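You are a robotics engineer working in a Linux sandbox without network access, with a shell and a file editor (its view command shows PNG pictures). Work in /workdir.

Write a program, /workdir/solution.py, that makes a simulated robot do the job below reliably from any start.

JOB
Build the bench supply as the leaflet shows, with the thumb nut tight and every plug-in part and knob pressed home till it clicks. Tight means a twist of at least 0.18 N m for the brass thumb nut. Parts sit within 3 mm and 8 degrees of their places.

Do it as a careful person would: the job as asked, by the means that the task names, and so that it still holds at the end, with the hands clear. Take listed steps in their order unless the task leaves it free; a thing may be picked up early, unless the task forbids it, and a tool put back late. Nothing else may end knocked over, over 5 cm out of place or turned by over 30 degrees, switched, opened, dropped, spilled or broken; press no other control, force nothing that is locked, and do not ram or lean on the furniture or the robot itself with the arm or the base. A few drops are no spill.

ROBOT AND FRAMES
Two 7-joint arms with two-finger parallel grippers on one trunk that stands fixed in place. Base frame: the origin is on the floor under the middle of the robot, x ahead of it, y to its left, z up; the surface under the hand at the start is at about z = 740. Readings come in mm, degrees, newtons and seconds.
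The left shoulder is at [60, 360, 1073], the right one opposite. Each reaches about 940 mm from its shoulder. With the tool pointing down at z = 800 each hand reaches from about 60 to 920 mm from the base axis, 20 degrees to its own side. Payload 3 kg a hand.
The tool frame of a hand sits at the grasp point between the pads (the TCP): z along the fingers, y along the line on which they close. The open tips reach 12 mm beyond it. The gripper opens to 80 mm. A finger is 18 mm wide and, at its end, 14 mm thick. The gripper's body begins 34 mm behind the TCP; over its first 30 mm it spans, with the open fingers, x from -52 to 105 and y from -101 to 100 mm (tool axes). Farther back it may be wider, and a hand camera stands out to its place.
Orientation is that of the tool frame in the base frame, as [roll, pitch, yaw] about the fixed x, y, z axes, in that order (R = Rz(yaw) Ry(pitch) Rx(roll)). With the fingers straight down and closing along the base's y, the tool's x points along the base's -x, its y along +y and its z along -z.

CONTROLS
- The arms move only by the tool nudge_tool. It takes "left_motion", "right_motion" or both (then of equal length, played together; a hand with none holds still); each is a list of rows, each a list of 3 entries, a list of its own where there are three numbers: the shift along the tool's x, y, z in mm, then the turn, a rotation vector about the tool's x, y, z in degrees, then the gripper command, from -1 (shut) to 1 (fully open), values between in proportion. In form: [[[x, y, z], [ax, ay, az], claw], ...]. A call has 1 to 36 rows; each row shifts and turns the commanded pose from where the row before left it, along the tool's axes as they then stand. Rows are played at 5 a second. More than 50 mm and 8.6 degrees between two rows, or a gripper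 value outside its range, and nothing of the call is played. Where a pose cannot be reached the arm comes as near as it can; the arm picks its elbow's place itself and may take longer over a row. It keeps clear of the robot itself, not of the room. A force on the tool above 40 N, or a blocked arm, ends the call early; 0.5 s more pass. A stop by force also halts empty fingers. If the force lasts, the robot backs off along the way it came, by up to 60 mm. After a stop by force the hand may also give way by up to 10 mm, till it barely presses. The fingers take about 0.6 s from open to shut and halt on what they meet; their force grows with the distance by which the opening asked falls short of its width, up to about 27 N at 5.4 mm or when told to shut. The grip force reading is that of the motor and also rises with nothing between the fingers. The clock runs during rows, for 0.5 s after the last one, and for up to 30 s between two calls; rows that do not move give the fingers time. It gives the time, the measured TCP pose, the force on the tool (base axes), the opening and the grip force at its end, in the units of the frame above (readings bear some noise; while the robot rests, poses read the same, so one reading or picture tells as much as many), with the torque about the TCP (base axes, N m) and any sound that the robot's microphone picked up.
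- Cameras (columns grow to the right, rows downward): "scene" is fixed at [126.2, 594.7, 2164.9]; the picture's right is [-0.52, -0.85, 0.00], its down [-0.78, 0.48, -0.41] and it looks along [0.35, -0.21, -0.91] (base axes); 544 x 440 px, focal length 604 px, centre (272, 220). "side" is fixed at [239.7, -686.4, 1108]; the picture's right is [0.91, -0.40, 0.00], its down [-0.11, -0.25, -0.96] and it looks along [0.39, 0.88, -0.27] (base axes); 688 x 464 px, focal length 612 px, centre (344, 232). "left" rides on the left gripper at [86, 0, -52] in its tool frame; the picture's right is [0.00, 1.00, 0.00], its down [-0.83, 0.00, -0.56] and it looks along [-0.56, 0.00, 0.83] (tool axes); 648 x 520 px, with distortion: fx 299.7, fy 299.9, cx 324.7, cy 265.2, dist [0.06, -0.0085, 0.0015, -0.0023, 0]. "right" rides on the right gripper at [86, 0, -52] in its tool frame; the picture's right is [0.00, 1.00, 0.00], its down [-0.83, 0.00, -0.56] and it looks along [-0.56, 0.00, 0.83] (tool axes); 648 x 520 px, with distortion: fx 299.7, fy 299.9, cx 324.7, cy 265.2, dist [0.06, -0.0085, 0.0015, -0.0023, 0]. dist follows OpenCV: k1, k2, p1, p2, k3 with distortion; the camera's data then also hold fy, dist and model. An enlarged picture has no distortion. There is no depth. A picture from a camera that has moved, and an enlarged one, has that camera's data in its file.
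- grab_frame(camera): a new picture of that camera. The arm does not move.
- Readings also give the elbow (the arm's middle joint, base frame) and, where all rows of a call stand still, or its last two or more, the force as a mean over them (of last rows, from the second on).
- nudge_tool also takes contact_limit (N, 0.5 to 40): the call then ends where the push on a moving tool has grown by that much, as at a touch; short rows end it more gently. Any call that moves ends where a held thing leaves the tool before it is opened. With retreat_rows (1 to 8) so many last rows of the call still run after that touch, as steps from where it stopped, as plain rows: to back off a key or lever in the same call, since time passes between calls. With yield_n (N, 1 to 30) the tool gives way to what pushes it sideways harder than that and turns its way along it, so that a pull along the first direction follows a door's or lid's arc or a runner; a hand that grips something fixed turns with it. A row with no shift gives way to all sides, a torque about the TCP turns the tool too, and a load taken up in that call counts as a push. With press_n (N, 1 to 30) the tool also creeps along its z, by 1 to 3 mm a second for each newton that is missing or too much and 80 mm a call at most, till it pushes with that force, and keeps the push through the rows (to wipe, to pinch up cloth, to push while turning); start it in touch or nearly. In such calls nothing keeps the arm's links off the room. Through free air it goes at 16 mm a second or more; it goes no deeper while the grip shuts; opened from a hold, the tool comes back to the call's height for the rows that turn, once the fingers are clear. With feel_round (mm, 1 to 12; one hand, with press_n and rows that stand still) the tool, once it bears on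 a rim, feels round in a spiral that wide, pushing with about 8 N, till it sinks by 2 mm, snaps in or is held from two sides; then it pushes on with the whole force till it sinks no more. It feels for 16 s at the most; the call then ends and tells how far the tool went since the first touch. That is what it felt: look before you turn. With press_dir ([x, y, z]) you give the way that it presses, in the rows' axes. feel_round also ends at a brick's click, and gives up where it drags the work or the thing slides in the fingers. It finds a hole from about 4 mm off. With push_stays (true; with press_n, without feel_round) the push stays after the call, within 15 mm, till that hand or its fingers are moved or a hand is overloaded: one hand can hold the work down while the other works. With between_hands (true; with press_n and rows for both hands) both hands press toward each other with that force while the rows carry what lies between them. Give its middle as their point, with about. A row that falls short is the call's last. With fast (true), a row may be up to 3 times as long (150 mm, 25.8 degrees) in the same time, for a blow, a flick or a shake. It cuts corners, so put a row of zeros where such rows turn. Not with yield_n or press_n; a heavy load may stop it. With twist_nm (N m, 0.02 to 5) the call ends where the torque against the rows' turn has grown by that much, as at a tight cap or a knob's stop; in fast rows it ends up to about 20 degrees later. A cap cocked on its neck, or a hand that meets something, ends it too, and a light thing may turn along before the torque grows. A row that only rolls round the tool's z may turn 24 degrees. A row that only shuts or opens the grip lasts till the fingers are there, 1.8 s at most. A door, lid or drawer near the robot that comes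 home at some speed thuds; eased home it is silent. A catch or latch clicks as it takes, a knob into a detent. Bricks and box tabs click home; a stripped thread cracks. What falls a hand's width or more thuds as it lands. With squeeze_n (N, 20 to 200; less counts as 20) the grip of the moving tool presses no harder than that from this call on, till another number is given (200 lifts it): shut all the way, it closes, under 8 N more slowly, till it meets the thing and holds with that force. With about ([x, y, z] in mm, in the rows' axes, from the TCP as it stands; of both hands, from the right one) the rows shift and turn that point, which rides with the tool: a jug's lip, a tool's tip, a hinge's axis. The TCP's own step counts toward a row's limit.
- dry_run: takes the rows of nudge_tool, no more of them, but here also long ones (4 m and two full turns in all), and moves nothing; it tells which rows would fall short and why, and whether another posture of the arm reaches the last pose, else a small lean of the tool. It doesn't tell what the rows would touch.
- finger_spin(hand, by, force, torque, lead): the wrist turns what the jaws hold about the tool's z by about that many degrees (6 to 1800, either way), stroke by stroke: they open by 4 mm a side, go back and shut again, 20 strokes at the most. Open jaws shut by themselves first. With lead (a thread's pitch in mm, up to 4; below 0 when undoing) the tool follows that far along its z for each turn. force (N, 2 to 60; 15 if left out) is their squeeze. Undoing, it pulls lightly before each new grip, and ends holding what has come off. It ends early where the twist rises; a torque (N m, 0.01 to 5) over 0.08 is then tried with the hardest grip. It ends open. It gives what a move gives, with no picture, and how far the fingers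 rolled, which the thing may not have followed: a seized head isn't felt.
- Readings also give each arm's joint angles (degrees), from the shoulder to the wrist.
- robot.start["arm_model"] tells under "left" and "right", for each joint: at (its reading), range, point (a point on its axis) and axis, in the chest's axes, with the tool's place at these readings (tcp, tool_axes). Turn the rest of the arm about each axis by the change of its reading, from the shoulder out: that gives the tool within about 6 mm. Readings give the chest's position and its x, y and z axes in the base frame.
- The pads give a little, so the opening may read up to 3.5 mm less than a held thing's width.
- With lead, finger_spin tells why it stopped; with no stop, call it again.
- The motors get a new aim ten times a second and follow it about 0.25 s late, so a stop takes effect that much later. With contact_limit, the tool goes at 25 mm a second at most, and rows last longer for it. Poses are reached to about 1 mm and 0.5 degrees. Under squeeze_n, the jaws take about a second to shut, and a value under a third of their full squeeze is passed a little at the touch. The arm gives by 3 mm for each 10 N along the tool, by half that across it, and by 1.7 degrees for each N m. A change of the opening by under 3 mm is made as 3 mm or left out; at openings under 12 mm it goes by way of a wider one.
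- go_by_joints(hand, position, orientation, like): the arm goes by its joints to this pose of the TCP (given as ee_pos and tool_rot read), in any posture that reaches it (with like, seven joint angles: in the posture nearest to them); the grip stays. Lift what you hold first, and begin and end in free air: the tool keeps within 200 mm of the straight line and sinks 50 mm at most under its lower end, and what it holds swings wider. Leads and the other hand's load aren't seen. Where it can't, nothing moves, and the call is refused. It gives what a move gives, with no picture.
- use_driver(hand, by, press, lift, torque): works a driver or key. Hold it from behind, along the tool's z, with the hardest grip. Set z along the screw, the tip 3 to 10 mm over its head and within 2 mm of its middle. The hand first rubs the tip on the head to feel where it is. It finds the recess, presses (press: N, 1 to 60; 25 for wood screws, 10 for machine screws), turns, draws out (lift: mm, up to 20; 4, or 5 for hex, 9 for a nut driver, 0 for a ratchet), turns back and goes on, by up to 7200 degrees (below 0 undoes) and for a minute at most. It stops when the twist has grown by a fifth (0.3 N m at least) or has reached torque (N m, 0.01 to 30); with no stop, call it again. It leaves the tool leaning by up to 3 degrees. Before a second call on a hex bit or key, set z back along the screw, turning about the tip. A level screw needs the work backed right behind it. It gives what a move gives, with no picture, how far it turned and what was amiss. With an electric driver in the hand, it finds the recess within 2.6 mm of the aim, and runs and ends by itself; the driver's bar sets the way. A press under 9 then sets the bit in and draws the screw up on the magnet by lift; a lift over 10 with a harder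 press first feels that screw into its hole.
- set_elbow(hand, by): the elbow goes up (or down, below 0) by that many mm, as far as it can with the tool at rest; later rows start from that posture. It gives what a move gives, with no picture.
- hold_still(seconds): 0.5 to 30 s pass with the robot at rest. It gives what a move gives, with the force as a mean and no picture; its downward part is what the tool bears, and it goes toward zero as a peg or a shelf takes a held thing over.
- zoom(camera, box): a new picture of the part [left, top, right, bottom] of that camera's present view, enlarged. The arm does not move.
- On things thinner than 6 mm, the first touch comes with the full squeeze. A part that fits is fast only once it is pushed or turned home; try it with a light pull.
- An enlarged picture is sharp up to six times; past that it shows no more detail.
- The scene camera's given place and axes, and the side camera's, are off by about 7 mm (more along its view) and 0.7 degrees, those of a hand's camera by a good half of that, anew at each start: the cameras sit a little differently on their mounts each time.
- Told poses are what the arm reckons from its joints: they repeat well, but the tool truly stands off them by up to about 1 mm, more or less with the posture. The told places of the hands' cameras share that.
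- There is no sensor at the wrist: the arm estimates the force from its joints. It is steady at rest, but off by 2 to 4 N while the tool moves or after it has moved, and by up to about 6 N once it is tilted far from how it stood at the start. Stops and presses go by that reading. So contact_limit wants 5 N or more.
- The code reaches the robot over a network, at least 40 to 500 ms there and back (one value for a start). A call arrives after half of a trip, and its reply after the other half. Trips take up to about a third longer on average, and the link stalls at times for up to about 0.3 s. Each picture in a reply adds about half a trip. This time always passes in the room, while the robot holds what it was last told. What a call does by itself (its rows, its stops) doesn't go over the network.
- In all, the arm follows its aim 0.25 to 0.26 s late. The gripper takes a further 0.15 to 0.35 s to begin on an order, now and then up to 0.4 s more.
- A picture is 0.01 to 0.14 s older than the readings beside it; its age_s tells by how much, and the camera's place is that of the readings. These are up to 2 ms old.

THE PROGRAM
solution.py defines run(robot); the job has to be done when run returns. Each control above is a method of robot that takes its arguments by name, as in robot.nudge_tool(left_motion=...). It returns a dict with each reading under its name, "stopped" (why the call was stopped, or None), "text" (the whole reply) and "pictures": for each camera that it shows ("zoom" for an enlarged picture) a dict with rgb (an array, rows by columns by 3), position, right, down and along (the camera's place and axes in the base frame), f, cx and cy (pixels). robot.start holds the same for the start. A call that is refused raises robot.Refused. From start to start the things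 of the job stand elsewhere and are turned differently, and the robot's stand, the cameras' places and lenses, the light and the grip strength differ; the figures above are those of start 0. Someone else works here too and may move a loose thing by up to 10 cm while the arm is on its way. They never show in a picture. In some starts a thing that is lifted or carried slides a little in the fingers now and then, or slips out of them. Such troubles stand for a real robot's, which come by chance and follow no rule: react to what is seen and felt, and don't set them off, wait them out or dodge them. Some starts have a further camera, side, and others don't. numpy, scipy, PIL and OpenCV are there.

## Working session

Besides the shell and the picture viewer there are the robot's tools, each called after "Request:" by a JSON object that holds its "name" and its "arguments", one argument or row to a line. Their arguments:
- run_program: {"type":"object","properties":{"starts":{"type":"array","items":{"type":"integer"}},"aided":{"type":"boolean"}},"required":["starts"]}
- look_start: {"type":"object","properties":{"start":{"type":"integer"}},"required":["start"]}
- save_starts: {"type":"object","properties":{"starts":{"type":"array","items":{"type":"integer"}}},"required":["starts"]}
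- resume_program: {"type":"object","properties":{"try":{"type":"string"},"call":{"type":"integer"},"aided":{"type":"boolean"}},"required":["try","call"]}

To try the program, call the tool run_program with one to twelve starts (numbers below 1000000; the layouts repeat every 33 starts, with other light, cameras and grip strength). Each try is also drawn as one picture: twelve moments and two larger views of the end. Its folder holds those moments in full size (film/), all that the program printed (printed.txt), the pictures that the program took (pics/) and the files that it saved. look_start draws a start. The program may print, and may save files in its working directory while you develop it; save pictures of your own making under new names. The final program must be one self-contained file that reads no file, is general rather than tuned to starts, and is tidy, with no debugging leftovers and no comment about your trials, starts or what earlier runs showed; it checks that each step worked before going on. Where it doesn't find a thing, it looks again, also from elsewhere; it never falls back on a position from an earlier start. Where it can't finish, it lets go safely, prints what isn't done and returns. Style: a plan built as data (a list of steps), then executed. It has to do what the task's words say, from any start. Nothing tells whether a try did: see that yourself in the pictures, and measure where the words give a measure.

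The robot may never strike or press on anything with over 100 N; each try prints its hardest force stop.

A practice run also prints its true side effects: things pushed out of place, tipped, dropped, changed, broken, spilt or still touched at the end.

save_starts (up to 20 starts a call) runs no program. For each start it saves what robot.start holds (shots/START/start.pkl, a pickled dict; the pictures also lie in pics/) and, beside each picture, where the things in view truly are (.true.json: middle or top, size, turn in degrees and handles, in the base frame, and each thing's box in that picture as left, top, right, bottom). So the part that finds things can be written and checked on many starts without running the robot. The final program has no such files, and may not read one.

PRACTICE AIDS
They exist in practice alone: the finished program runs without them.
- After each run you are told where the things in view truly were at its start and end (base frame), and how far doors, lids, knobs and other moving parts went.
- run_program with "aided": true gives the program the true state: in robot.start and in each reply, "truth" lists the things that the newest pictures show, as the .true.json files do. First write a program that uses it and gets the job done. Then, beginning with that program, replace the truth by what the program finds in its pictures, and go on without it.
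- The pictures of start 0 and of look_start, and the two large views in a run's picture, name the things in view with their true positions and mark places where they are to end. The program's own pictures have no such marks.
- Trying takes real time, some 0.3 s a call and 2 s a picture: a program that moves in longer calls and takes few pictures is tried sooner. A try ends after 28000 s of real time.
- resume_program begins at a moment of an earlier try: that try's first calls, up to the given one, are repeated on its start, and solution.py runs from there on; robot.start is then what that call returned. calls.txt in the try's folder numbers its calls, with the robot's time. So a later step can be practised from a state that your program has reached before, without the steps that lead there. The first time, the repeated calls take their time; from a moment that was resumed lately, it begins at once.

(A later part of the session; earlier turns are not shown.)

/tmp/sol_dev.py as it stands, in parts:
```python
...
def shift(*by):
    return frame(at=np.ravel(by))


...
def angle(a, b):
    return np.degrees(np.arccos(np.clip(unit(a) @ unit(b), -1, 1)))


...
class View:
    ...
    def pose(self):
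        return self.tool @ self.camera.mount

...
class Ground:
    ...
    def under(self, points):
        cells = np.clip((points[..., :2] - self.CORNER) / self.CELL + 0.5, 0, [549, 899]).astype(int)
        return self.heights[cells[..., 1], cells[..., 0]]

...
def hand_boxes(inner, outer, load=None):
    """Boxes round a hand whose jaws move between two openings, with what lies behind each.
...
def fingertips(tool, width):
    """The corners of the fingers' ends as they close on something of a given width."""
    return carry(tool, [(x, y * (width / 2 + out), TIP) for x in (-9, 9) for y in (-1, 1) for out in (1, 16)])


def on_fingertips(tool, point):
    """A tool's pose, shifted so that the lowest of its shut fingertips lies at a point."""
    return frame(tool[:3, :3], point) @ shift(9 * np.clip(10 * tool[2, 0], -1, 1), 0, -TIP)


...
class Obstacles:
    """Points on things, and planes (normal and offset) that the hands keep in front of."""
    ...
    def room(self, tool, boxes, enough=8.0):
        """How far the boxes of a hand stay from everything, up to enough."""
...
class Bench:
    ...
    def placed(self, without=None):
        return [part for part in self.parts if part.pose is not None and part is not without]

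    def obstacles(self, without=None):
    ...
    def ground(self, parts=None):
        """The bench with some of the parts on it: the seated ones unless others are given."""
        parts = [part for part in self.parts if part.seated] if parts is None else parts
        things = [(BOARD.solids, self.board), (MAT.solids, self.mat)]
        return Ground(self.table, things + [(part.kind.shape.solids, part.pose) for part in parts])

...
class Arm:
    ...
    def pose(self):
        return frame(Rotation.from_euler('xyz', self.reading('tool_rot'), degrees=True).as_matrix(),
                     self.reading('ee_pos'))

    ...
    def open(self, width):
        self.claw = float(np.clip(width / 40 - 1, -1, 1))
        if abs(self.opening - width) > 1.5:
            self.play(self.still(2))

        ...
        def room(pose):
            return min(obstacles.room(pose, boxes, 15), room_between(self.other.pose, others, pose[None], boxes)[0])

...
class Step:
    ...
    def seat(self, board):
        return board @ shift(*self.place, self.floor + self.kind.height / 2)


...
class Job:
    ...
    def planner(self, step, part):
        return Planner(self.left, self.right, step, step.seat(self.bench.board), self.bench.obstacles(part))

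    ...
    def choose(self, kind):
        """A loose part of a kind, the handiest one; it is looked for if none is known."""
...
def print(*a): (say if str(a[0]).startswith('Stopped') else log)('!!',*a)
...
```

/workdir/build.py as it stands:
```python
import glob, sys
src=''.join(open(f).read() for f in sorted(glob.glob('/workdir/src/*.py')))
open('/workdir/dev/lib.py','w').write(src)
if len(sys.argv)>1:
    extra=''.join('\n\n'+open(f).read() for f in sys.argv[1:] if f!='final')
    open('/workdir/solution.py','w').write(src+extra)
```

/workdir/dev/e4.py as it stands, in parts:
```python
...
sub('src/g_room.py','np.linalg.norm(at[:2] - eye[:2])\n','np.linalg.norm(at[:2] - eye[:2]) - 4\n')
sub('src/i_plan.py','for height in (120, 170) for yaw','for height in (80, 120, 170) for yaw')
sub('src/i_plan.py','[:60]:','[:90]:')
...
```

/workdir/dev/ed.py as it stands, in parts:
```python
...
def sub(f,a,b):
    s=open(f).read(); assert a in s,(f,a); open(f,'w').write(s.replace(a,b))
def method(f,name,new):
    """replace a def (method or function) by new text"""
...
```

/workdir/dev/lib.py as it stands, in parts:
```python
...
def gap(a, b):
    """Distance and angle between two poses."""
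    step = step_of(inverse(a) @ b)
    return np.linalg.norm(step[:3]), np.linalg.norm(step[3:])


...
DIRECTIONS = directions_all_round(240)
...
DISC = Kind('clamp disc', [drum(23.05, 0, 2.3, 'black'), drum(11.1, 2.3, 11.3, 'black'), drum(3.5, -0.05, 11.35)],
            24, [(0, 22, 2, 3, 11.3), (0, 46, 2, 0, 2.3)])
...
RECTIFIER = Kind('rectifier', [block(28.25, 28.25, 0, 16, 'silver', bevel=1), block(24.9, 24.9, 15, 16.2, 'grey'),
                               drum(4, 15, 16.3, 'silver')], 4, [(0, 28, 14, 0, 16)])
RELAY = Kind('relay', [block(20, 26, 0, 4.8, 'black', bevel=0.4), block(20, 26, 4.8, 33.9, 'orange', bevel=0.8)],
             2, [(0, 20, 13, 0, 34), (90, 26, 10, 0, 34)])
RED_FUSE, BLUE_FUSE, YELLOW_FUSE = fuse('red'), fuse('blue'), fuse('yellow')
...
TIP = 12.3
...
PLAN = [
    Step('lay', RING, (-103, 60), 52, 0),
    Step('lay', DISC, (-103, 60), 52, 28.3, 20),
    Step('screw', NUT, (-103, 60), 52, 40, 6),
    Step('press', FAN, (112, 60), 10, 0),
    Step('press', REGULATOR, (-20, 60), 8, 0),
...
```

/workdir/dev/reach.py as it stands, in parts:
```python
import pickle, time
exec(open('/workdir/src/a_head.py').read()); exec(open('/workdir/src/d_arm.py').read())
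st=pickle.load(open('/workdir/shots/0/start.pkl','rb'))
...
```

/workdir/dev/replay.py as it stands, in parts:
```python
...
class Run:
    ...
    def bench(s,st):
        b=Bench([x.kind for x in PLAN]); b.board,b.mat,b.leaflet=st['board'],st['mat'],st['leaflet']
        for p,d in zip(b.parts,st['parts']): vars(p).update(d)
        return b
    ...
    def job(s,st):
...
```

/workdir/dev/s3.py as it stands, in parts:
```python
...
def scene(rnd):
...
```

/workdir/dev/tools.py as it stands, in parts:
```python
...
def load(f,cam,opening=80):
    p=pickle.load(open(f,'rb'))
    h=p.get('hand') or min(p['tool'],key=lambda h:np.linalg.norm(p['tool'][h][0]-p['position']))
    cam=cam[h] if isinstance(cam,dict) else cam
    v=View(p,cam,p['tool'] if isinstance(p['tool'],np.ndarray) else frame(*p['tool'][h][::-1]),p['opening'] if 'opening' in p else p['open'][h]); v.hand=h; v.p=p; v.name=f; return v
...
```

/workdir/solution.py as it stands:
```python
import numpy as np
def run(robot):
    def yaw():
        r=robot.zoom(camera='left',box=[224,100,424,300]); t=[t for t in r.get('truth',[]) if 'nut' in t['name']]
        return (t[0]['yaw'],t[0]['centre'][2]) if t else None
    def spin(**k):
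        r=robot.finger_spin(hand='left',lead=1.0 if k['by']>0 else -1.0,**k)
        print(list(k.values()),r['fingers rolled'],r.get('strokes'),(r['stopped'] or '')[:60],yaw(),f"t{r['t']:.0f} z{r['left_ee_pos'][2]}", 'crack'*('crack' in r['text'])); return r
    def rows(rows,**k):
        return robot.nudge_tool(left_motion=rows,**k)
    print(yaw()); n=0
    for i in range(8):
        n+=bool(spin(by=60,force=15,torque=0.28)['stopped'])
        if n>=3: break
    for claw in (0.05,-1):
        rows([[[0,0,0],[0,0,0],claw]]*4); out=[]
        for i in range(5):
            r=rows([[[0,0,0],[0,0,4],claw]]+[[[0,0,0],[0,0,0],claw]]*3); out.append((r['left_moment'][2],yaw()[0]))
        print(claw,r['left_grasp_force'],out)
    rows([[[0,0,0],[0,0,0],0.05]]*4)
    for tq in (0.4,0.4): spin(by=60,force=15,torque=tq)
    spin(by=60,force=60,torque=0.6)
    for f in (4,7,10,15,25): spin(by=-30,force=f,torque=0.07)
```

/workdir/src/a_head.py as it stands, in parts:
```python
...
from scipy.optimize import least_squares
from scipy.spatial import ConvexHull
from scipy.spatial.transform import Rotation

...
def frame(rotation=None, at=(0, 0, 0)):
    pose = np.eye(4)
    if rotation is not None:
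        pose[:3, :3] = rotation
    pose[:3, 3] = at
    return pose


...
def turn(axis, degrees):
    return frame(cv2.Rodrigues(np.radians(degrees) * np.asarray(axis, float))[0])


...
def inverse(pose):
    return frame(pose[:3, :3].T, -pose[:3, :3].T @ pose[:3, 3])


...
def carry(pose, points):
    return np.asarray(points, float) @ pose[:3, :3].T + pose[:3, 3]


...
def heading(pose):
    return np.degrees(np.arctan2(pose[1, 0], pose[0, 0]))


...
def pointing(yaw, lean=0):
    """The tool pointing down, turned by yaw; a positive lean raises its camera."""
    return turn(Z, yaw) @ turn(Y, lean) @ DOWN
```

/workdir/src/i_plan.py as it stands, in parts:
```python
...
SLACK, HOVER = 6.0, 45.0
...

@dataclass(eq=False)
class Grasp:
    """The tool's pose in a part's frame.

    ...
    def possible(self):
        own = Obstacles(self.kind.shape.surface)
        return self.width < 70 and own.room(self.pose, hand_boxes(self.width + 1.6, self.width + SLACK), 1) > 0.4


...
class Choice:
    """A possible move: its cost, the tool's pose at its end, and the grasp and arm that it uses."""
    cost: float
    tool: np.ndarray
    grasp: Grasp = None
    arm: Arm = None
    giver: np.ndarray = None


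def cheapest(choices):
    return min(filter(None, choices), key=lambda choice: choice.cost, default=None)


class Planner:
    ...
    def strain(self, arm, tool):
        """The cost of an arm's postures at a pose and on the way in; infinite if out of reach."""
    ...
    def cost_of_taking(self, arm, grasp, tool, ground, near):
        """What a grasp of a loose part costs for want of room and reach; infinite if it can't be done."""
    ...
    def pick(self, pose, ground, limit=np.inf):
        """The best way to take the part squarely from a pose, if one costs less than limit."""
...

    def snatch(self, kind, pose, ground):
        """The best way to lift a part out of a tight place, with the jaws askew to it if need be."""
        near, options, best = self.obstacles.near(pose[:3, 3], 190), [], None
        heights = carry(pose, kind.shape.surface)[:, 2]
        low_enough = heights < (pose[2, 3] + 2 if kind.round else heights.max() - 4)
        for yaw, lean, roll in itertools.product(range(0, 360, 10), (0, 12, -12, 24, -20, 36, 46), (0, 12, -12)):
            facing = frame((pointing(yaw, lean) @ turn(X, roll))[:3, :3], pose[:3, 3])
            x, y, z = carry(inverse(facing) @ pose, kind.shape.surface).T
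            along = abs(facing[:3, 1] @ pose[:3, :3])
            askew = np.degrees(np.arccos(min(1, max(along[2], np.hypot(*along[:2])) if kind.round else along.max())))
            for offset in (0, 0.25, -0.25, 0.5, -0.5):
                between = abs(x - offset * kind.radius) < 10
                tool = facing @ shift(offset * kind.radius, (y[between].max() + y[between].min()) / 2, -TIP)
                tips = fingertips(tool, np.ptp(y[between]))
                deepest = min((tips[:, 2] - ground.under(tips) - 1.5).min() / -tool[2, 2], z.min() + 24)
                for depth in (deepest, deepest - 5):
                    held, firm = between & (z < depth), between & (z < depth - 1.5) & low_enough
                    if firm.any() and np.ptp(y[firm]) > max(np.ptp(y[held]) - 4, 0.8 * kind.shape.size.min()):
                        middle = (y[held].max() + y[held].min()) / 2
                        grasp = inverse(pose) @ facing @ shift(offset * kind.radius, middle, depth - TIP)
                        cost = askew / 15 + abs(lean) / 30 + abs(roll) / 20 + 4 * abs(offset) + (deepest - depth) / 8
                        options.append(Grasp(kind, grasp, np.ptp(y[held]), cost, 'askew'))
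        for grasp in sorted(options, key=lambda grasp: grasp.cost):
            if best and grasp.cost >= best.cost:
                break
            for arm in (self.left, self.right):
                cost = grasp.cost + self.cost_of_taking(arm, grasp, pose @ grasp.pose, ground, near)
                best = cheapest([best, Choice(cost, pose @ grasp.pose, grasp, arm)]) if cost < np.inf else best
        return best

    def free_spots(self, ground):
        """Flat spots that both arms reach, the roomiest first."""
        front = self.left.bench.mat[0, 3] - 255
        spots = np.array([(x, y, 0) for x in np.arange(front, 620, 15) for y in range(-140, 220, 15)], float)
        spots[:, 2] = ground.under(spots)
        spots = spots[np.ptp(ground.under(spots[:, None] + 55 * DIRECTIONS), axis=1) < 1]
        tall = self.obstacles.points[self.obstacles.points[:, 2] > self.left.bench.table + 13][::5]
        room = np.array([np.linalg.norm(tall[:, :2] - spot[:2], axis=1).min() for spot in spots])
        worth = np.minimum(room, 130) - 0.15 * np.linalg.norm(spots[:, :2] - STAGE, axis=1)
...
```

```bash
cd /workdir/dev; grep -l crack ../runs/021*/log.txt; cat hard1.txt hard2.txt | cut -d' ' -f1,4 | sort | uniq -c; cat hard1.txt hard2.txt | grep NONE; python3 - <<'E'
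from replay import *
import json
# where do parts start, relative to the mat and the shoulders?
rows=[]
for s in range(23):
    fs=glob.glob(f'/workdir/shots/{s}/pics/*scene*.true.json') or glob.glob(f'/workdir/shots/{s}/*scene*.true.json')
    T=json.load(open(fs[0])); T=T if isinstance(T,list) else T.get('things',T)
    ch=[t for t in T if 'chassis' in t['name']][0]['centre']
    d=[(round(np.hypot(t['centre'][0]-60,abs(t['centre'][1])-360)),t['name'].split()[-1],int(t['centre'][0]-ch[0]-25),int(t['centre'][1]-ch[1])) for t in T if 'chassis' not in t['name']]
    print(s,ch[:2],sorted(d)[-3:])
E
```

```text
      7 NONE 0
      8 NONE 1
      2 NONE 2
     47 pick 0
     82 pick 1
     50 pick 2
     24 snatch 0
     29 snatch 1
     12 snatch 2
NONE 1 5 1 capacitor c0.0 d844 leaf(36,38) board(-217,238) 13s
NONE 1 28 2 red_fuse c0.0 d687 leaf(-48,-102) board(-94,130) 5s
NONE 1 29 0 red_knob c0.0 d715 leaf(-70,-115) board(108,124) 21s
NONE 1 30 0 yellow_fuse c0.0 d678 leaf(-58,-51) board(-129,123) 4s
NONE 1 49 1 rectifier c0.0 d830 leaf(20,26) board(289,217) 7s
NONE 1 50 1 clamp_disc c0.0 d789 leaf(15,35) board(-196,212) 2s
NONE 1 54 1 fan c0.0 d829 leaf(50,61) board(-222,246) 4s
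NONE 1 58 1 terminal c0.0 d804 leaf(47,26) board(-228,240) 5s
NONE 1 74 1 yellow_fuse c0.0 d854 leaf(1,34) board(278,201) 1s
NONE 1 81 2 terminal c0.0 d700 leaf(-35,-95) board(-101,143) 22s
NONE 1 109 0 terminal c0.0 d733 leaf(-36,-170) board(52,158) 29s
NONE 1 110 1 red_fuse c0.0 d838 leaf(25,32) board(295,222) 3s
NONE 2 13 0 terminal c0.0 d805 leaf(-42,-153) board(91,159) 26s
NONE 2 20 0 rectifier c0.0 d714 leaf(-33,-185) board(6,148) 33s
NONE 2 80 0 regulator c0.0 d727 leaf(-46,-111) board(118,132) 9s
NONE 2 91 1 thumb_nut c0.0 d823 leaf(3,22) board(-198,322) 2s
NONE 2 106 0 yellow_fuse c0.0 d790 leaf(-77,-105) board(139,124) 4s
0 [616.0, 244.0] [(755, 'transformer', 121, 395), (805, 'rectifier', 198, 317), (819, 'relay', 178, -295)]
1 [666.0, 244.0] [(727, 'regulator', 23, -202), (776, 'transformer', 76, 435), (793, 'rectifier', 145, 277)]
2 [616.0, 244.0] [(749, 'capacitor', 98, 433), (789, 'disc', 190, 283), (812, 'capacitor', 178, 405)]
3 [616.0, 294.0] [(720, 'disc', 116, 248), (728, 'nut', 87, 356), (801, 'transformer', 139, 417)]
4 [616.0, 194.0] [(796, 'capacitor', 197, 336), (800, 'relay', 171, -281), (807, 'disc', 220, 268)]
5 [608.0, 299.0] [(780, 'fuse', 124, 411), (789, 'fuse', 208, 172), (797, 'relay', 141, -304)]
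6 [616.0, 194.0] [(725, 'cassette', 105, -320), (730, 'transformer', 117, 381), (755, 'fuse', 171, 237)]
7 [616.0, 244.0] [(746, 'capacitor', 148, 276), (753, 'regulator', 100, -205), (785, 'transformer', 146, 411)]
8 [616.0, 244.0] [(724, 'transformer', 65, 444), (755, 'relay', 151, -420), (815, 'disc', 205, 332)]
9 [666.0, 194.0] [(747, 'fuse', 71, 420), (818, 'transformer', 150, 409), (836, 'relay', 179, -349)]
10 [616.0, 294.0] [(723, 'capacitor', 44, 430), (798, 'nut', 193, 260), (806, 'regulator', 179, -385)]
11 [616.0, 344.0] [(770, 'relay', 123, -296), (808, 'capacitor', 145, 371), (857, 'cassette', 199, -349)]
12 [616.0, 194.0] [(782, 'capacitor', 189, 304), (783, 'nut', 170, 386), (788, 'regulator', 144, -245)]
13 [616.0, 194.0] [(735, 'capacitor', 106, -96), (770, 'transformer', 185, 249), (807, 'regulator', 180, -284)]
14 [616.0, 244.0] [(714, 'regulator', 101, -97), (733, 'transformer', 112, 355), (750, 'cassette', 133, -375)]
15 [716.0, 194.0] [(865, 'relay', 130, -253), (874, 'rectifier', 186, 280), (877, 'cassette', 171, -344)]
16 [616.0, 244.0] [(708, 'fuse', 114, -20), (822, 'relay', 177, -287), (846, 'disc', 215, 404)]
17 [666.0, 244.0] [(792, 'cassette', 144, -439), (804, 'transformer', 115, 415), (838, 'rectifier', 185, 307)]
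18 [623.0, 215.0] [(644, 'regulator', -41, -236), (752, 'transformer', 135, 350), (782, 'regulator', 166, -368)]
19 [666.0, 194.0] [(817, 'fuse', 180, 267), (828, 'relay', 174, -362), (836, 'transformer', 166, 420)]
20 [616.0, 194.0] [(760, 'rectifier', 176, 237), (785, 'transformer', 181, 356), (811, 'relay', 191, -306)]
21 [616.0, 344.0] [(768, 'disc', 89, 392), (806, 'capacitor', 176, 292), (835, 'transformer', 171, 378)]
22 [616.0, 194.0] [(735, 'capacitor', 86, 474), (797, 'disc', 197, 341), (798, 'relay', 175, -299)]
```

```bash
cd /workdir; python3 - <<'E'
import sys; sys.path.insert(0,'dev')
from ed import *
sub('src/i_plan.py',"""        own = Obstacles(self.kind.shape.surface)
        return self.width < 70 and own.room(self.pose, hand_boxes(self.width + 1.6, self.width + SLACK), 1) > 0.4
""","""        own, boxes = Obstacles(self.kind.shape.surface), hand_boxes(self.width + 1.6, self.width + SLACK)
        return self.width < 70 and own.room(self.pose @ shift(0, 0, 2), boxes, 1) > 0.4
""")
E
cat dev/ed.py; python3 build.py; cd dev; cat > s6.py <<'E'
from replay import *
import sys
def ch(c): return 'NONE' if not c else f'{c.arm.side} {c.grasp.entry} w{c.grasp.width:.0f} lean{angle(c.tool[:3,2],-Z):.0f} c{c.cost:.1f}'
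for name in sys.argv[1:]:
    r=Run(name+'/'); st=r.states[min(r.states)]; j=r.job(st); b=j.bench; out=[]; t=time.time()
    for step in PLAN:
        try: part=j.choose(step.kind)
        except Exception as e: out.append('missing '+step.kind.name); continue
        P=j.planner(step,part); g=b.ground(); c=P.pick(part.pose,g)
        if not c: out.append(f'{step.kind.name} {np.int32(part.pose[:2,3]-b.mat[:2,3])} '+ch(P.snatch(part.kind,part.pose,g)))
        part.pose,part.seated=step.seat(b.board),True
    print(name,f'{time.time()-t:.0f}s','; '.join(out),flush=True)
E
(python3 s6.py 021_start{2,5,9,11,12,13} 016_start{0,7} > /tmp/a.txt 2>&1 &) ; python3 s6.py 021_start{14,15,16,17} 014_start{1,3,4,6,8,10} 2>&1 | tail -12; sleep 20; cat /tmp/a.txt
```

```text
import os,re; os.chdir('/workdir')
def sub(f,a,b):
    s=open(f).read(); assert a in s,(f,a); open(f,'w').write(s.replace(a,b))
def method(f,name,new):
    """replace a def (method or function) by new text"""
    s=open(f).read(); m=re.search(r'^( *)def '+name+r'\(',s,re.M); ind=m.group(1)
    e=re.search(r'^\n*(?= {0,%d}\S)'%len(ind),s[s.index('\n',m.end())+1:],re.M)
    rest=s[s.index('\n',m.end())+1:]
    lines=rest.split('\n'); k=0
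    while k<len(lines) and (not lines[k].strip() or len(lines[k])-len(lines[k].lstrip())>len(ind)): k+=1
    while k and not lines[k-1].strip(): k-=1
    open(f,'w').write(s[:m.start()]+new.strip('\n')+'\n'+'\n'.join(lines[k:]))
Still running in the background as job /tmp/bash_jobs.1000/9eed1da7fac4 (pid 7985).
```

```bash
sleep 240; cat /tmp/a.txt; cat /tmp/bash_jobs.1000/9eed1da7fac4/stdout | tail -n +14; ps aux | grep s6.py | head -3 | cut -c1-120
```

```text
021_start2 57s blue fuse [-65 416] left askew w34 lean0 c1.1
021_start5 104s red fuse [199 226] left askew w33 lean20 c2.5
021_start9 54s clamp disc [-45 403] left askew w46 lean0 c0.8; relay [ 182 -348] right askew w35 lean36 c2.6
021_start11 49s capacitor [101  37] left askew w32 lean12 c2.7; relay [ 106 -185] left askew w40 lean0 c1.8; yellow fuse [-172  363] left askew w38 lean0 c1.8
021_start12 60s 
021_start13 64s 
016_start0 37s blue fuse [-167  -57] right askew w37 lean0 c1.3
016_start7 39s 
021_start15 66s blue fuse [-206   33] right askew w34 lean0 c0.9
021_start16 61s clamp disc [215 403] left askew w46 lean24 c2.5; red fuse [-123  421] left askew w39 lean0 c1.9; blue fuse [114 -20] left askew w36 lean0 c5.0
021_start17 56s regulator [ 99 -87] left askew w49 lean0 c2.1; rectifier [185 306] left askew w38 lean36 c3.8
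014_start1 52s clamp disc [-322  145] left askew w22 lean24 c2.7; thumb nut [-106  256] NONE; rectifier [ 321 -241] NONE; yellow fuse [203 413] NONE; terminal [ 102 -117] left askew w29 lean0 c3.2
014_start3 60s blue fuse [-151  407] left askew w41 lean0 c2.9
014_start4 56s clamp disc [220 267] left askew w46 lean36 c3.0; missing rectifier; relay [ 172 -280] right askew w36 lean23 c2.9; red fuse [ 65 413] left askew w38 lean36 c7.0; yellow fuse [ 36 426] left askew w33 lean0 c0.9
014_start6 88s blue fuse [172 236] NONE
014_start8 50s clamp disc [205 331] left askew w46 lean24 c2.6; blue fuse [98 -7] left askew w34 lean0 c1.1
014_start10 46s 
021_start2 57s blue fuse [-65 416] left askew w34 lean0 c1.1
021_start5 104s red fuse [199 226] left askew w33 lean20 c2.5
021_start9 54s clamp disc [-45 403] left askew w46 lean0 c0.8; relay [ 182 -348] right askew w35 lean36 c2.6
021_start11 49s capacitor [101  37] left askew w32 lean12 c2.7; relay [ 106 -185] left askew w40 lean0 c1.8; yellow fuse [-172  363] left askew w38 lean0 c1.8
021_start12 60s 
021_start13 64s 
016_start0 37s blue fuse [-167  -57] right askew w37 lean0 c1.3
016_start7 39s 
agent     8130  0.0  0.0   4320  2656 ?        S    05:53   0:00 grep s6.py
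```

```bash
cd /workdir; python3 - <<'E'
import sys; sys.path.insert(0,'dev')
from ed import *
method('src/i_plan.py','snatch','''
    def snatch(self, kind, pose, ground):
        """The best way to lift a part out of a tight place, with the jaws askew to it if need be."""
        near, best = self.obstacles.near(pose[:3, 3], 190), None
        options = [grasp for facing, cost in SLANTS for grasp in askew_grasps(kind, pose, facing, cost, ground)]
        for grasp in sorted(options, key=lambda grasp: grasp.cost):
            if best and grasp.cost >= best.cost:
                break
            for arm in (self.left, self.right):
                cost = grasp.cost + self.cost_of_taking(arm, grasp, pose @ grasp.pose, ground, near)
                best = cheapest([best, Choice(cost, pose @ grasp.pose, grasp, arm)]) if cost < np.inf else best
        return best

    def drag(self, kind, pose, ground):
        """The best way to slide a part toward an opener place, with shut fingertips on its top."""
        near, boxes, points = self.obstacles.near(pose[:3, 3], 260), hand_boxes(0, 0), carry(pose, kind.shape.surface)
        middle, foot = pose[:3, 3], points[:, 2].min()
        top = np.r_[middle[:2], points[np.linalg.norm((points - middle)[:, :2], axis=1) < 7, 2].max()]
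        solid, tall = (KDTree(near.points[near.points[:, 2] > height, :2]) for height in (foot + 3, top[2] + 30))

        def openness(by):
            reach = min(np.linalg.norm((middle + by - arm.linkage.points[0])[:2]) for arm in (self.left, self.right))
            return min(tall.query((middle + by)[:2])[0], 110) - 0.7 * max(0, reach - 760)

        def slides(by):
            return all(solid.query((points[::4] + share * by)[:, :2])[0].min() > 2 for share in (0.3, 0.65, 1))

        ways = [length * way for length in (20, 35, 55) for way in DIRECTIONS[::2]]
        tools = [on_fingertips(facing, top) for facing, _ in sorted(SLANTS, key=lambda slant: slant[1])]
        tools = [tool for tool in tools if near.room(tool, boxes, 3) > 1.5]
        for by in sorted((by for by in ways if openness(by) > openness(0 * by) + 6 and slides(by)),
                         key=openness, reverse=True):
            for tool, arm in itertools.product(tools, (self.left, self.right)):
                if all(near.room(shift(share * by) @ tool, boxes, 3) > 1.5 for share in (0.5, 1)) and (
                        self.strain(arm, tool) + self.strain(arm, shift(by) @ tool) < np.inf):
                    return Choice(0, tool, arm=arm, by=by)
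        return None
''')
sub('src/i_plan.py','''@dataclass
class Choice:
    """A possible move: its cost, the tool's pose at its end, and the grasp and arm that it uses."""''','''SLANTS = [(pointing(yaw, lean) @ turn(X, roll), abs(lean) / 30 + abs(roll) / 20)
          for yaw in range(0, 360, 10) for lean in (0, 12, -12, 24, -20, 36, 46) for roll in (0, 12, -12)]


def askew_grasps(kind, pose, facing, cost, ground):
    """The grasps of a lying part with the tool turned a given way, in which both pads get a firm hold."""
    facing, points = frame(facing[:3, :3], pose[:3, 3]), carry(pose, kind.shape.surface)
    x, y, z = carry(inverse(facing), points).T
    lying = kind.round and abs(pose[2, 2]) < 0.7
    low = points[:, 2] < (pose[2, 3] + 2 if lying else points[:, 2].max() - 4)
    along = abs(facing[:3, 1] @ pose[:3, :3])
    askew = np.degrees(np.arccos(min(1, max(along[2], np.hypot(*along[:2])) if kind.round else along.max())))
    for offset in np.linspace(-0.54, 0.54, 7) * kind.radius:
        between = abs(x - offset) < 10
        tool = facing @ shift(offset, (y[between].max() + y[between].min()) / 2, -TIP)
        tips = fingertips(tool, np.ptp(y[between]))
        deepest = min((tips[:, 2] - ground.under(tips) - 1.5).min() / -tool[2, 2], z.min() + 24)
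        for less in (0, 3, 6):
            held = between & (z < deepest - less + 1.5)
            firm = held & (z < deepest - less - 0.5) & (abs(x - offset) < 8.5)
            if not firm.any() or np.ptp(y[held]) < 0.8 * kind.shape.size.min():
                continue
            touched = [firm & (y > y[held].max() - 2.5), firm & (y < y[held].min() + 2.5)]
            if all((side & low).any() and np.ptp(points[side, 2]) > 3 for side in touched):
                off = np.linalg.norm(sum(points[side, :2].mean(0) for side in touched) / 2 - pose[:2, 3])
                tool = facing @ shift(offset, (y[held].max() + y[held].min()) / 2, deepest - less - TIP)
                yield Grasp(kind, inverse(pose) @ tool, np.ptp(y[held]), cost + askew / 15 + off / 5 + less / 8, 'askew')


@dataclass
class Choice:
    """A possible move: its cost, the tool's pose, and the grasp and arm that it uses.

    giver is the other hand's pose in a hand-over, and by the way that a dragged part goes."""''')
sub('src/i_plan.py',"    giver: np.ndarray = None\n","    giver: np.ndarray = None\n    by: np.ndarray = None\n")
sub('src/a_head.py',"from scipy.spatial import ConvexHull\n","from scipy.spatial import ConvexHull, KDTree\n")
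E
grep -n "DIRECTIONS =" src/*.py; python3 build.py; cd dev; cat > s7.py <<'E'
from s3 import *
def ch(c): return 'NONE' if not c else f'{c.arm.side} lean{angle(c.tool[:3,2],-Z):.0f} yaw{heading(c.tool)%360-180:.0f} '+(f'by{c.by[:2].round()}' if c.by is not None else f'{c.grasp.entry} w{c.grasp.width:.0f} c{c.cost:.1f} tip{fingertips(c.tool,c.grasp.width)[:,2].min():.1f}')
def solve(tag,j,step,part,pose,g):
    out=[]; t=time.time(); P=j.planner(step,part)
    for k in range(4):
        c=P.pick(pose,g) or P.snatch(part.kind,pose,g) or P.drag(part.kind,pose,g); out.append(ch(c))
        if not c or c.by is None: break
        pose=shift(c.by)@pose
    print(tag,step.kind.name,' -> '.join(out),f'{time.time()-t:.0f}s',flush=True)
if __name__=='__main__':
  if sys.argv[1]=='real':
    for name,n,kind in (('021_start16',0,DISC),('021_start16',114,DISC),('021_start16',144,DISC),('021_start9',0,DISC),('014_start4',0,DISC),('014_start8',0,DISC),('021_start5',708,RED_FUSE),('021_start5',732,RED_FUSE),('014_start6',0,BLUE_FUSE),('021_start17',0,RECTIFIER),('021_start9',0,RELAY),('021_start2',0,BLUE_FUSE)):
        r=Run(name+'/'); st=r.states[min(k for k in r.states if k>=n)]; j=r.job(st); step=[s for s in PLAN if s.kind is kind][0]
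        part=max([p for p in j.bench.placed() if p.kind is kind],key=lambda p:p.pose[0,3]); solve(f'{name}:{n} {part.pose[:2,3].round()}',j,step,part,part.pose,j.bench.ground())
  else:
    for line in open(sys.argv[1]):
        if line.startswith('NONE'):
            seed,n=map(int,line.split()[1:3]); j,step,part,pose,g,foot,mode=scene(np.random.default_rng([seed,n])); solve(' '.join(line.split()[1:4]+line.split()[6:9]),j,step,part,pose,g)
E
cat hard1.txt hard2.txt > hard.txt; (timeout 570 python3 s7.py hard.txt > /tmp/a.txt 2>&1 &); timeout 560 python3 s7.py real; cat /tmp/a.txt
```

```text
src/b_shape.py:53:DIRECTIONS = directions_all_round(240)
021_start16:0 [856. 647.] clamp disc left lean36 yaw-160 askew w22 c2.9 tip746.6 3s
021_start16:114 [874. 654.] clamp disc left lean46 yaw-160 askew w22 c3.1 tip745.9 2s
021_start16:144 [921. 675.] clamp disc NONE 48s
021_start9:0 [645. 597.] clamp disc left lean0 yaw90 askew w22 c1.1 tip758.6 1s
014_start4:0 [862. 462.] clamp disc left lean36 yaw140 askew w22 c3.8 tip746.5 2s
014_start8:0 [846. 575.] clamp disc left lean46 yaw-120 askew w22 c3.0 tip745.5 2s
021_start5:708 [840. 470.] red fuse left lean20 yaw-50 askew w33 c3.6 tip741.6 2s
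021_start5:732 [897. 463.] red fuse left lean46 yaw130 askew w31 c7.8 tip741.6 2s
014_start6:0 [813. 430.] blue fuse left lean24 yaw100 by[ 9. 50.] -> left lean10 yaw54 side w30 c12.0 tip752.6 8s
021_start17:0 [875. 551.] rectifier left lean36 yaw140 askew w34 c4.5 tip744.3 20s
021_start9:0 [ 873. -155.] relay right lean36 yaw180 askew w39 c3.1 tip742.9 5s
021_start2:0 [575. 661.] blue fuse NONE 2s
1 5 1 d844 leaf(36,38) board(-217,238) capacitor left lean38 yaw110 askew w22 c4.8 tip740.5 23s
1 28 2 d687 leaf(-48,-102) board(-94,130) red fuse left lean12 yaw-10 askew w31 c1.9 tip754.3 3s
1 29 0 d715 leaf(-70,-115) board(108,124) red knob left lean15 yaw0 top w22 c2.5 tip757.3 2s
1 30 0 d678 leaf(-58,-51) board(-129,123) yellow fuse left lean0 yaw-3 side w30 c10.3 tip754.2 1s
1 49 1 d830 leaf(20,26) board(289,217) rectifier left lean47 yaw-160 by[-18. -47.] -> left lean15 yaw17 top w28 c5.3 tip770.1 20s
1 50 1 d789 leaf(15,35) board(-196,212) clamp disc left lean12 yaw-10 by[-9. 52.] -> left lean0 yaw90 top w22 c3.8 tip762.2 7s
1 54 1 d829 leaf(50,61) board(-222,246) fan left lean12 yaw70 by[-23.  50.] -> left lean20 yaw10 askew w62 c3.2 tip742.1 12s
1 58 1 d804 leaf(47,26) board(-228,240) terminal left lean38 yaw90 by[-38.  39.] -> left lean12 yaw-10 askew w24 c2.0 tip741.7 13s
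1 74 1 d854 leaf(1,34) board(278,201) yellow fuse right lean24 yaw180 by[ -1. -52.] -> right lean15 yaw-155 side w30 c6.9 tip752.6 9s
```

```bash
cd /workdir; python3 - <<'E'
import sys; sys.path.insert(0,'dev')
from ed import *
sub('src/i_plan.py','''        ways = [length * way for length in (20, 35, 55) for way in DIRECTIONS[::2]]
        tools = [on_fingertips(facing, top) for facing, _ in sorted(SLANTS, key=lambda slant: slant[1])]
        tools = [tool for tool in tools if near.room(tool, boxes, 3) > 1.5]
        for by in sorted((by for by in ways if openness(by) > openness(0 * by) + 6 and slides(by)),
                         key=openness, reverse=True):
            for tool, arm in itertools.product(tools, (self.left, self.right)):
                if all(near.room(shift(share * by) @ tool, boxes, 3) > 1.5 for share in (0.5, 1)) and (
                        self.strain(arm, tool) + self.strain(arm, shift(by) @ tool) < np.inf):
                    return Choice(0, tool, arm=arm, by=by)
        return None
''','''        def clear(arm, tool):
            return near.room(tool, boxes, 3) > 1.5 and self.strain(arm, tool) < np.inf

        ways = [carry(turn(Z, yaw), length * X) for length in (20, 35, 55) for yaw in range(0, 360, 15)]
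        tools = [on_fingertips(facing, top) for facing, _ in sorted(SLANTS, key=lambda slant: slant[1])]
        starts = [(arm, tool) for tool in tools for arm in (self.left, self.right) if clear(arm, tool)]
        for by in sorted(filter(slides, ways), key=openness, reverse=True):
            for arm, tool in starts if openness(by) > openness(0 * by) + 6 else ():
                if clear(arm, shift(by / 2) @ tool) and clear(arm, shift(by) @ tool):
                    return Choice(0, tool, arm=arm, by=by)
        return None
''')
E
python3 build.py; cd dev; python3 - <<'E'
from s7 import *
r=Run('021_start2/'); st=r.states[min(r.states)]; j=r.job(st); part=[p for p in j.bench.placed() if p.kind is BLUE_FUSE][0]; step=PLAN[14]
print(part.pose, [ (p.kind.name,p.pose[:3,3].round()) for p in j.bench.placed(part) if gap(p.pose,part.pose)[0]<90])
g=j.bench.ground(); P=j.planner(step,part)
o=[gr for f,c in SLANTS for gr in askew_grasps(part.kind,part.pose,f,c,g)]; print(len(o))
near=P.obstacles.near(part.pose[:3,3],190)
R=[(near.room(part.pose@x.pose,x.boxes,4),x.possible) for x in o]; print(sum(a>1.2 for a,b in R),sum(b for a,b in R),sum(a>1.2 and b for a,b in R),max(a for a,b in R))
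E
sleep 100; cat /tmp/a.txt | tail -n +10
```

```text
[[  0.05   0.06  -1.   574.7 ]
 [  0.03  -1.    -0.06 660.98]
 [ -1.    -0.02  -0.05 745.24]
 [  0.     0.     0.     1.  ]] []
0
1 81 2 d700 leaf(-35,-95) board(-101,143) terminal left lean12 yaw0 askew w24 c2.6 tip757.2 18s
1 109 0 d733 leaf(-36,-170) board(52,158) terminal left lean0 yaw10 askew w26 c2.0 tip756.9 12s
1 110 1 d838 leaf(25,32) board(295,222) red fuse left lean38 yaw-170 by[-23. -49.] -> left lean36 yaw170 askew w36 c4.4 tip742.1 7s
2 13 0 d805 leaf(-42,-153) board(91,159) terminal left lean24 yaw170 askew w24 c2.7 tip752.8 22s
2 20 0 d714 leaf(-33,-185) board(6,148) rectifier left lean0 yaw20 askew w37 c2.2 tip754.1 15s
2 80 0 d727 leaf(-46,-111) board(118,132) regulator left lean0 yaw30 askew w56 c3.2 tip768.7 4s
2 91 1 d823 leaf(3,22) board(-198,322) thumb nut right lean27 yaw-170 by[ -1. -52.] -> right lean15 yaw15 top w28 c9.3 tip753.8 12s
2 106 0 d790 leaf(-77,-105) board(139,124) yellow fuse left lean0 yaw10 askew w36 c4.1 tip752.8 5sTraceback (most recent call last):
  File "<stdin>", line 7, in <module>
ValueError: max() iterable argument is empty
```

```bash
cd /workdir; python3 - <<'E'
import sys; sys.path.insert(0,'dev')
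from ed import *
sub('src/i_plan.py','''            touched = [firm & (y > y[held].max() - 2.5), firm & (y < y[held].min() + 2.5)]
            if all((side & low).any() and np.ptp(points[side, 2]) > 3 for side in touched):
                off = np.linalg.norm(sum(points[side, :2].mean(0) for side in touched) / 2 - pose[:2, 3])
                tool = facing @ shift(offset, (y[held].max() + y[held].min()) / 2, deepest - less - TIP)
                yield Grasp(kind, inverse(pose) @ tool, np.ptp(y[held]), cost + askew / 15 + off / 5 + less / 8, 'askew')
''','''            width, middle = np.ptp(y[held]), (y[held].max() + y[held].min()) / 2
            tool = facing @ shift(offset, middle, deepest - less - TIP)
            touched = [points[firm & (side * (y - middle) > width / 2 - 2.5), :] for side in (-1, 1)]
            if all((side[:, 2] < low).any() and side[:, 2].max() > carry(tool, ENDS)[:, 2].min() + 2.5 for side in touched):
                off = np.linalg.norm(sum(side[:, :2].mean(0) for side in touched) / 2 - pose[:2, 3])
                yield Grasp(kind, inverse(pose) @ tool, width, cost + askew / 15 + off / 5 + less / 8, 'askew')
''')
sub('src/i_plan.py','''    lying = kind.round and abs(pose[2, 2]) < 0.7
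    low = points[:, 2] < (pose[2, 3] + 2 if lying else points[:, 2].max() - 4)
''','''    low = pose[2, 3] + 2 if kind.round and abs(pose[2, 2]) < 0.7 else points[:, 2].max() - 4
''')
sub('src/i_plan.py','''            touched = [points[firm & (side * (y - middle) > width / 2 - 2.5), :] for side in (-1, 1)]
            if all((side[:, 2] < low).any() and side[:, 2].max() > carry(tool, ENDS)[:, 2].min() + 2.5 for side in touched):
''','''            touched = [points[firm & (side * (y - middle) > width / 2 - 2.5)] for side in (-1, 1)]
            corner = on_fingertips(tool, (0, 0, 0))[2, 3]
            if all((side[:, 2] < low).any() and side[:, 2].max() > tool[2, 3] - corner + 2.5 for side in touched):
''')
E
python3 build.py; cd dev; (timeout 570 python3 s7.py hard.txt > /tmp/a.txt 2>&1 &); timeout 560 python3 s7.py real; sleep 60; cut -d' ' -f1,2,7- /tmp/a.txt
```

```text
021_start16:0 [856. 647.] clamp disc left lean36 yaw-160 askew w22 c2.9 tip746.6 3s
021_start16:114 [874. 654.] clamp disc left lean46 yaw-160 askew w22 c3.1 tip745.9 2s
021_start16:144 [921. 675.] clamp disc NONE 3s
021_start9:0 [645. 597.] clamp disc left lean0 yaw90 askew w22 c1.1 tip758.6 2s
014_start4:0 [862. 462.] clamp disc left lean36 yaw140 askew w22 c3.8 tip746.5 2s
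014_start8:0 [846. 575.] clamp disc left lean46 yaw-120 askew w22 c3.0 tip745.5 2s
021_start5:708 [840. 470.] red fuse left lean20 yaw-50 askew w33 c3.6 tip741.6 4s
021_start5:732 [897. 463.] red fuse left lean46 yaw130 askew w31 c7.8 tip741.6 4s
014_start6:0 [813. 430.] blue fuse left lean24 yaw100 by[ 0. 55.] -> NONE 13s
021_start17:0 [875. 551.] rectifier left lean36 yaw140 askew w34 c4.5 tip744.3 22s
021_start9:0 [ 873. -155.] relay right lean36 yaw180 askew w39 c3.1 tip742.9 5s
021_start2:0 [575. 661.] blue fuse left lean0 yaw90 askew w34 c1.1 tip741.7 1s
1 5 capacitor left lean38 yaw110 askew w22 c4.8 tip740.5 24s
1 28 red fuse left lean12 yaw-10 askew w31 c1.9 tip754.3 3s
1 29 red knob left lean15 yaw0 top w22 c2.5 tip757.3 2s
1 30 yellow fuse left lean0 yaw-3 side w30 c10.3 tip754.2 1s
1 49 rectifier right lean47 yaw-160 by[-14. -53.] -> right lean30 yaw-163 top w28 c11.5 tip742.8 21s
1 50 clamp disc left lean12 yaw-10 by[ 0. 55.] -> left lean12 yaw-50 by[-9. 34.] -> NONE 19s
1 54 fan left lean12 yaw70 by[-27.  48.] -> left lean24 yaw-170 askew w61 c3.7 tip748.4 15s
1 58 terminal left lean38 yaw90 by[-48.  27.] -> left lean15 yaw-5 side w22 c10.4 tip742.1 16s
1 74 yellow fuse right lean24 yaw180 by[ -0. -55.] -> right lean15 yaw-155 side w30 c8.8 tip740.3 7s
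```

```bash
cd /workdir/dev; python3 - <<'E'
from s7 import *
r=Run('014_start6/'); st=r.states[min(r.states)]; j=r.job(st); part=[p for p in j.bench.placed() if p.kind is BLUE_FUSE][0]; step=PLAN[14]
def dbg(j,step,part,pose):
    print(pose[:3], j.bench.mat[:3,3],j.bench.leaflet[:3,3],[ (p.kind.name,p.pose[:3,3].round()) for p in j.bench.placed(part) if gap(p.pose,pose)[0]<120])
    g=j.bench.ground(); P=j.planner(step,part)
    o=[gr for f,c in SLANTS for gr in askew_grasps(part.kind,pose,f,c,g)]; print(len(o))
    near=P.obstacles.near(pose[:3,3],190)
    R=[(near.room(pose@x.pose,x.boxes,4),x.possible,x) for x in o]; print(sum(a>1.2 for a,b,x in R),sum(b for a,b,x in R),sum(a>1.2 and b for a,b,x in R))
    print([(round(heading(pose@x.pose)),round(angle((pose@x.pose)[:3,2],-Z)),P.strain(j.left,pose@x.pose)) for a,b,x in R if a>1.2 and b][:10])
dbg(j,step,part,shift(0,55,0)@part.pose)
j,step,part,pose,g,foot,mode=scene(np.random.default_rng([1,50])); dbg(j,step,part,shift(-9,89,0)@pose)
E
cut -d' ' -f1,2,7- /tmp/a.txt | tail -n +10
```

```text
[[  0.06  -0.81   0.58 813.06]
 [  0.06   0.59   0.81 485.26]
 [ -1.    -0.01   0.09 744.29]] [640.98 194.22 751.88] [880.7  192.21 873.21] [('ring transformer', array([758., 575., 766.]))]
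158
3 132 3
[(-140, 12, inf), (40, 12, inf), (40, 20, inf)]
[[ -0.99  -0.13   0.   818.72]
 [  0.13  -0.99   0.   629.65]
 [  0.     0.     1.   746.33]] [640.38 343.53 752.6 ] [884.29 290.44 875.14] []
328
285 17 0
[]
1 81 terminal left lean12 yaw0 askew w24 c2.6 tip757.2 18s
1 109 terminal left lean0 yaw10 askew w26 c2.0 tip756.9 12s
```

```bash
cd /workdir; python3 - <<'E'
import sys; sys.path.insert(0,'dev')
from ed import *
sub('src/i_plan.py',"for less in (0, 3, 6):","for less in (0, 2, 4, 6):")
sub('src/i_plan.py','''            return min(tall.query((middle + by)[:2])[0], 110) - 0.7 * max(0, reach - 760)
''','''            far, close = (things.query((middle + by)[:2])[0] for things in (tall, solid))
            return min(far, 120) + min(close, kind.radius + 25) - 0.7 * max(0, reach - 760)
''')
sub('src/i_plan.py','''            for arm, tool in starts if openness(by) > openness(0 * by) + 6 else ():
''','''            for arm, tool in starts:
''')
E
python3 build.py; cd dev; (timeout 570 python3 s7.py hard.txt > /tmp/a.txt 2>&1 &); timeout 560 python3 s7.py real; sleep 100; cut -d' ' -f1,2,7- /tmp/a.txt
```

```text
021_start16:0 [856. 647.] clamp disc left lean36 yaw-160 askew w22 c2.9 tip746.6 7s
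021_start16:114 [874. 654.] clamp disc left lean46 yaw-160 askew w22 c3.1 tip745.9 5s
021_start16:144 [921. 675.] clamp disc NONE 6s
021_start9:0 [645. 597.] clamp disc left lean0 yaw90 askew w22 c1.1 tip758.6 3s
014_start4:0 [862. 462.] clamp disc left lean36 yaw150 askew w22 c2.5 tip744.9 10s
014_start8:0 [846. 575.] clamp disc left lean20 yaw20 askew w22 c1.7 tip745.1 9s
021_start5:708 [840. 470.] red fuse left lean20 yaw-50 askew w33 c3.6 tip741.6 7s
021_start5:732 [897. 463.] red fuse left lean46 yaw130 askew w31 c7.8 tip741.6 7s
014_start6:0 [813. 430.] blue fuse left lean36 yaw100 by[14. 53.] -> left lean0 yaw-90 askew w39 c5.1 tip741.4 18s
021_start17:0 [875. 551.] rectifier left lean36 yaw140 askew w34 c4.5 tip741.8 26s
021_start9:0 [ 873. -155.] relay right lean36 yaw180 askew w39 c3.2 tip742.1 7s
021_start2:0 [575. 661.] blue fuse left lean0 yaw90 askew w34 c1.0 tip743.7 1s
1 5 capacitor left lean38 yaw110 askew w22 c4.8 tip740.5 44s
1 28 red fuse left lean12 yaw-10 askew w31 c1.9 tip754.3 5s
1 29 red knob left lean15 yaw0 top w22 c2.5 tip757.3 3s
1 30 yellow fuse left lean0 yaw-3 side w30 c10.3 tip754.2 1s
1 49 rectifier right lean47 yaw-160 by[ -0. -55.] -> right lean30 yaw-163 top w28 c12.0 tip742.8 29s
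1 50 clamp disc left lean20 yaw-40 askew w22 c1.8 tip745.9 3s
1 54 fan left lean36 yaw150 by[ 0. 55.] -> left lean20 yaw10 askew w62 c3.9 tip743.7 17s
1 58 terminal left lean38 yaw90 by[-27.  48.] -> left lean15 yaw-5 side w22 c10.4 tip742.1 17s
1 74 yellow fuse right lean36 yaw-150 askew w30 c4.5 tip743.7 2s
1 81 terminal left lean12 yaw0 askew w24 c2.6 tip756.2 19s
1 109 terminal left lean0 yaw10 askew w26 c1.9 tip755.9 11s
1 110 red fuse right lean38 yaw-170 by[ -0. -55.] -> right lean46 yaw-120 askew w32 c4.6 tip743.5 14s
2 13 terminal left lean24 yaw170 askew w24 c2.6 tip754.6 26s
ard(91,159) terminal w24 c2.7 tip752.8 29s
2 20 rectifier left lean0 yaw20 askew w37 c2.2 tip754.1 26s
2 80 regulator left lean0 yaw30 askew w56 c3.2 tip768.7 8s
2 91 thumb nut right lean27 yaw-170 by[ -0. -55.] -> right lean15 yaw0 top w28 c10.4 tip742.5 14s
2 106 yellow fuse left lean0 yaw10 askew w36 c4.1 tip752.8 10s
```

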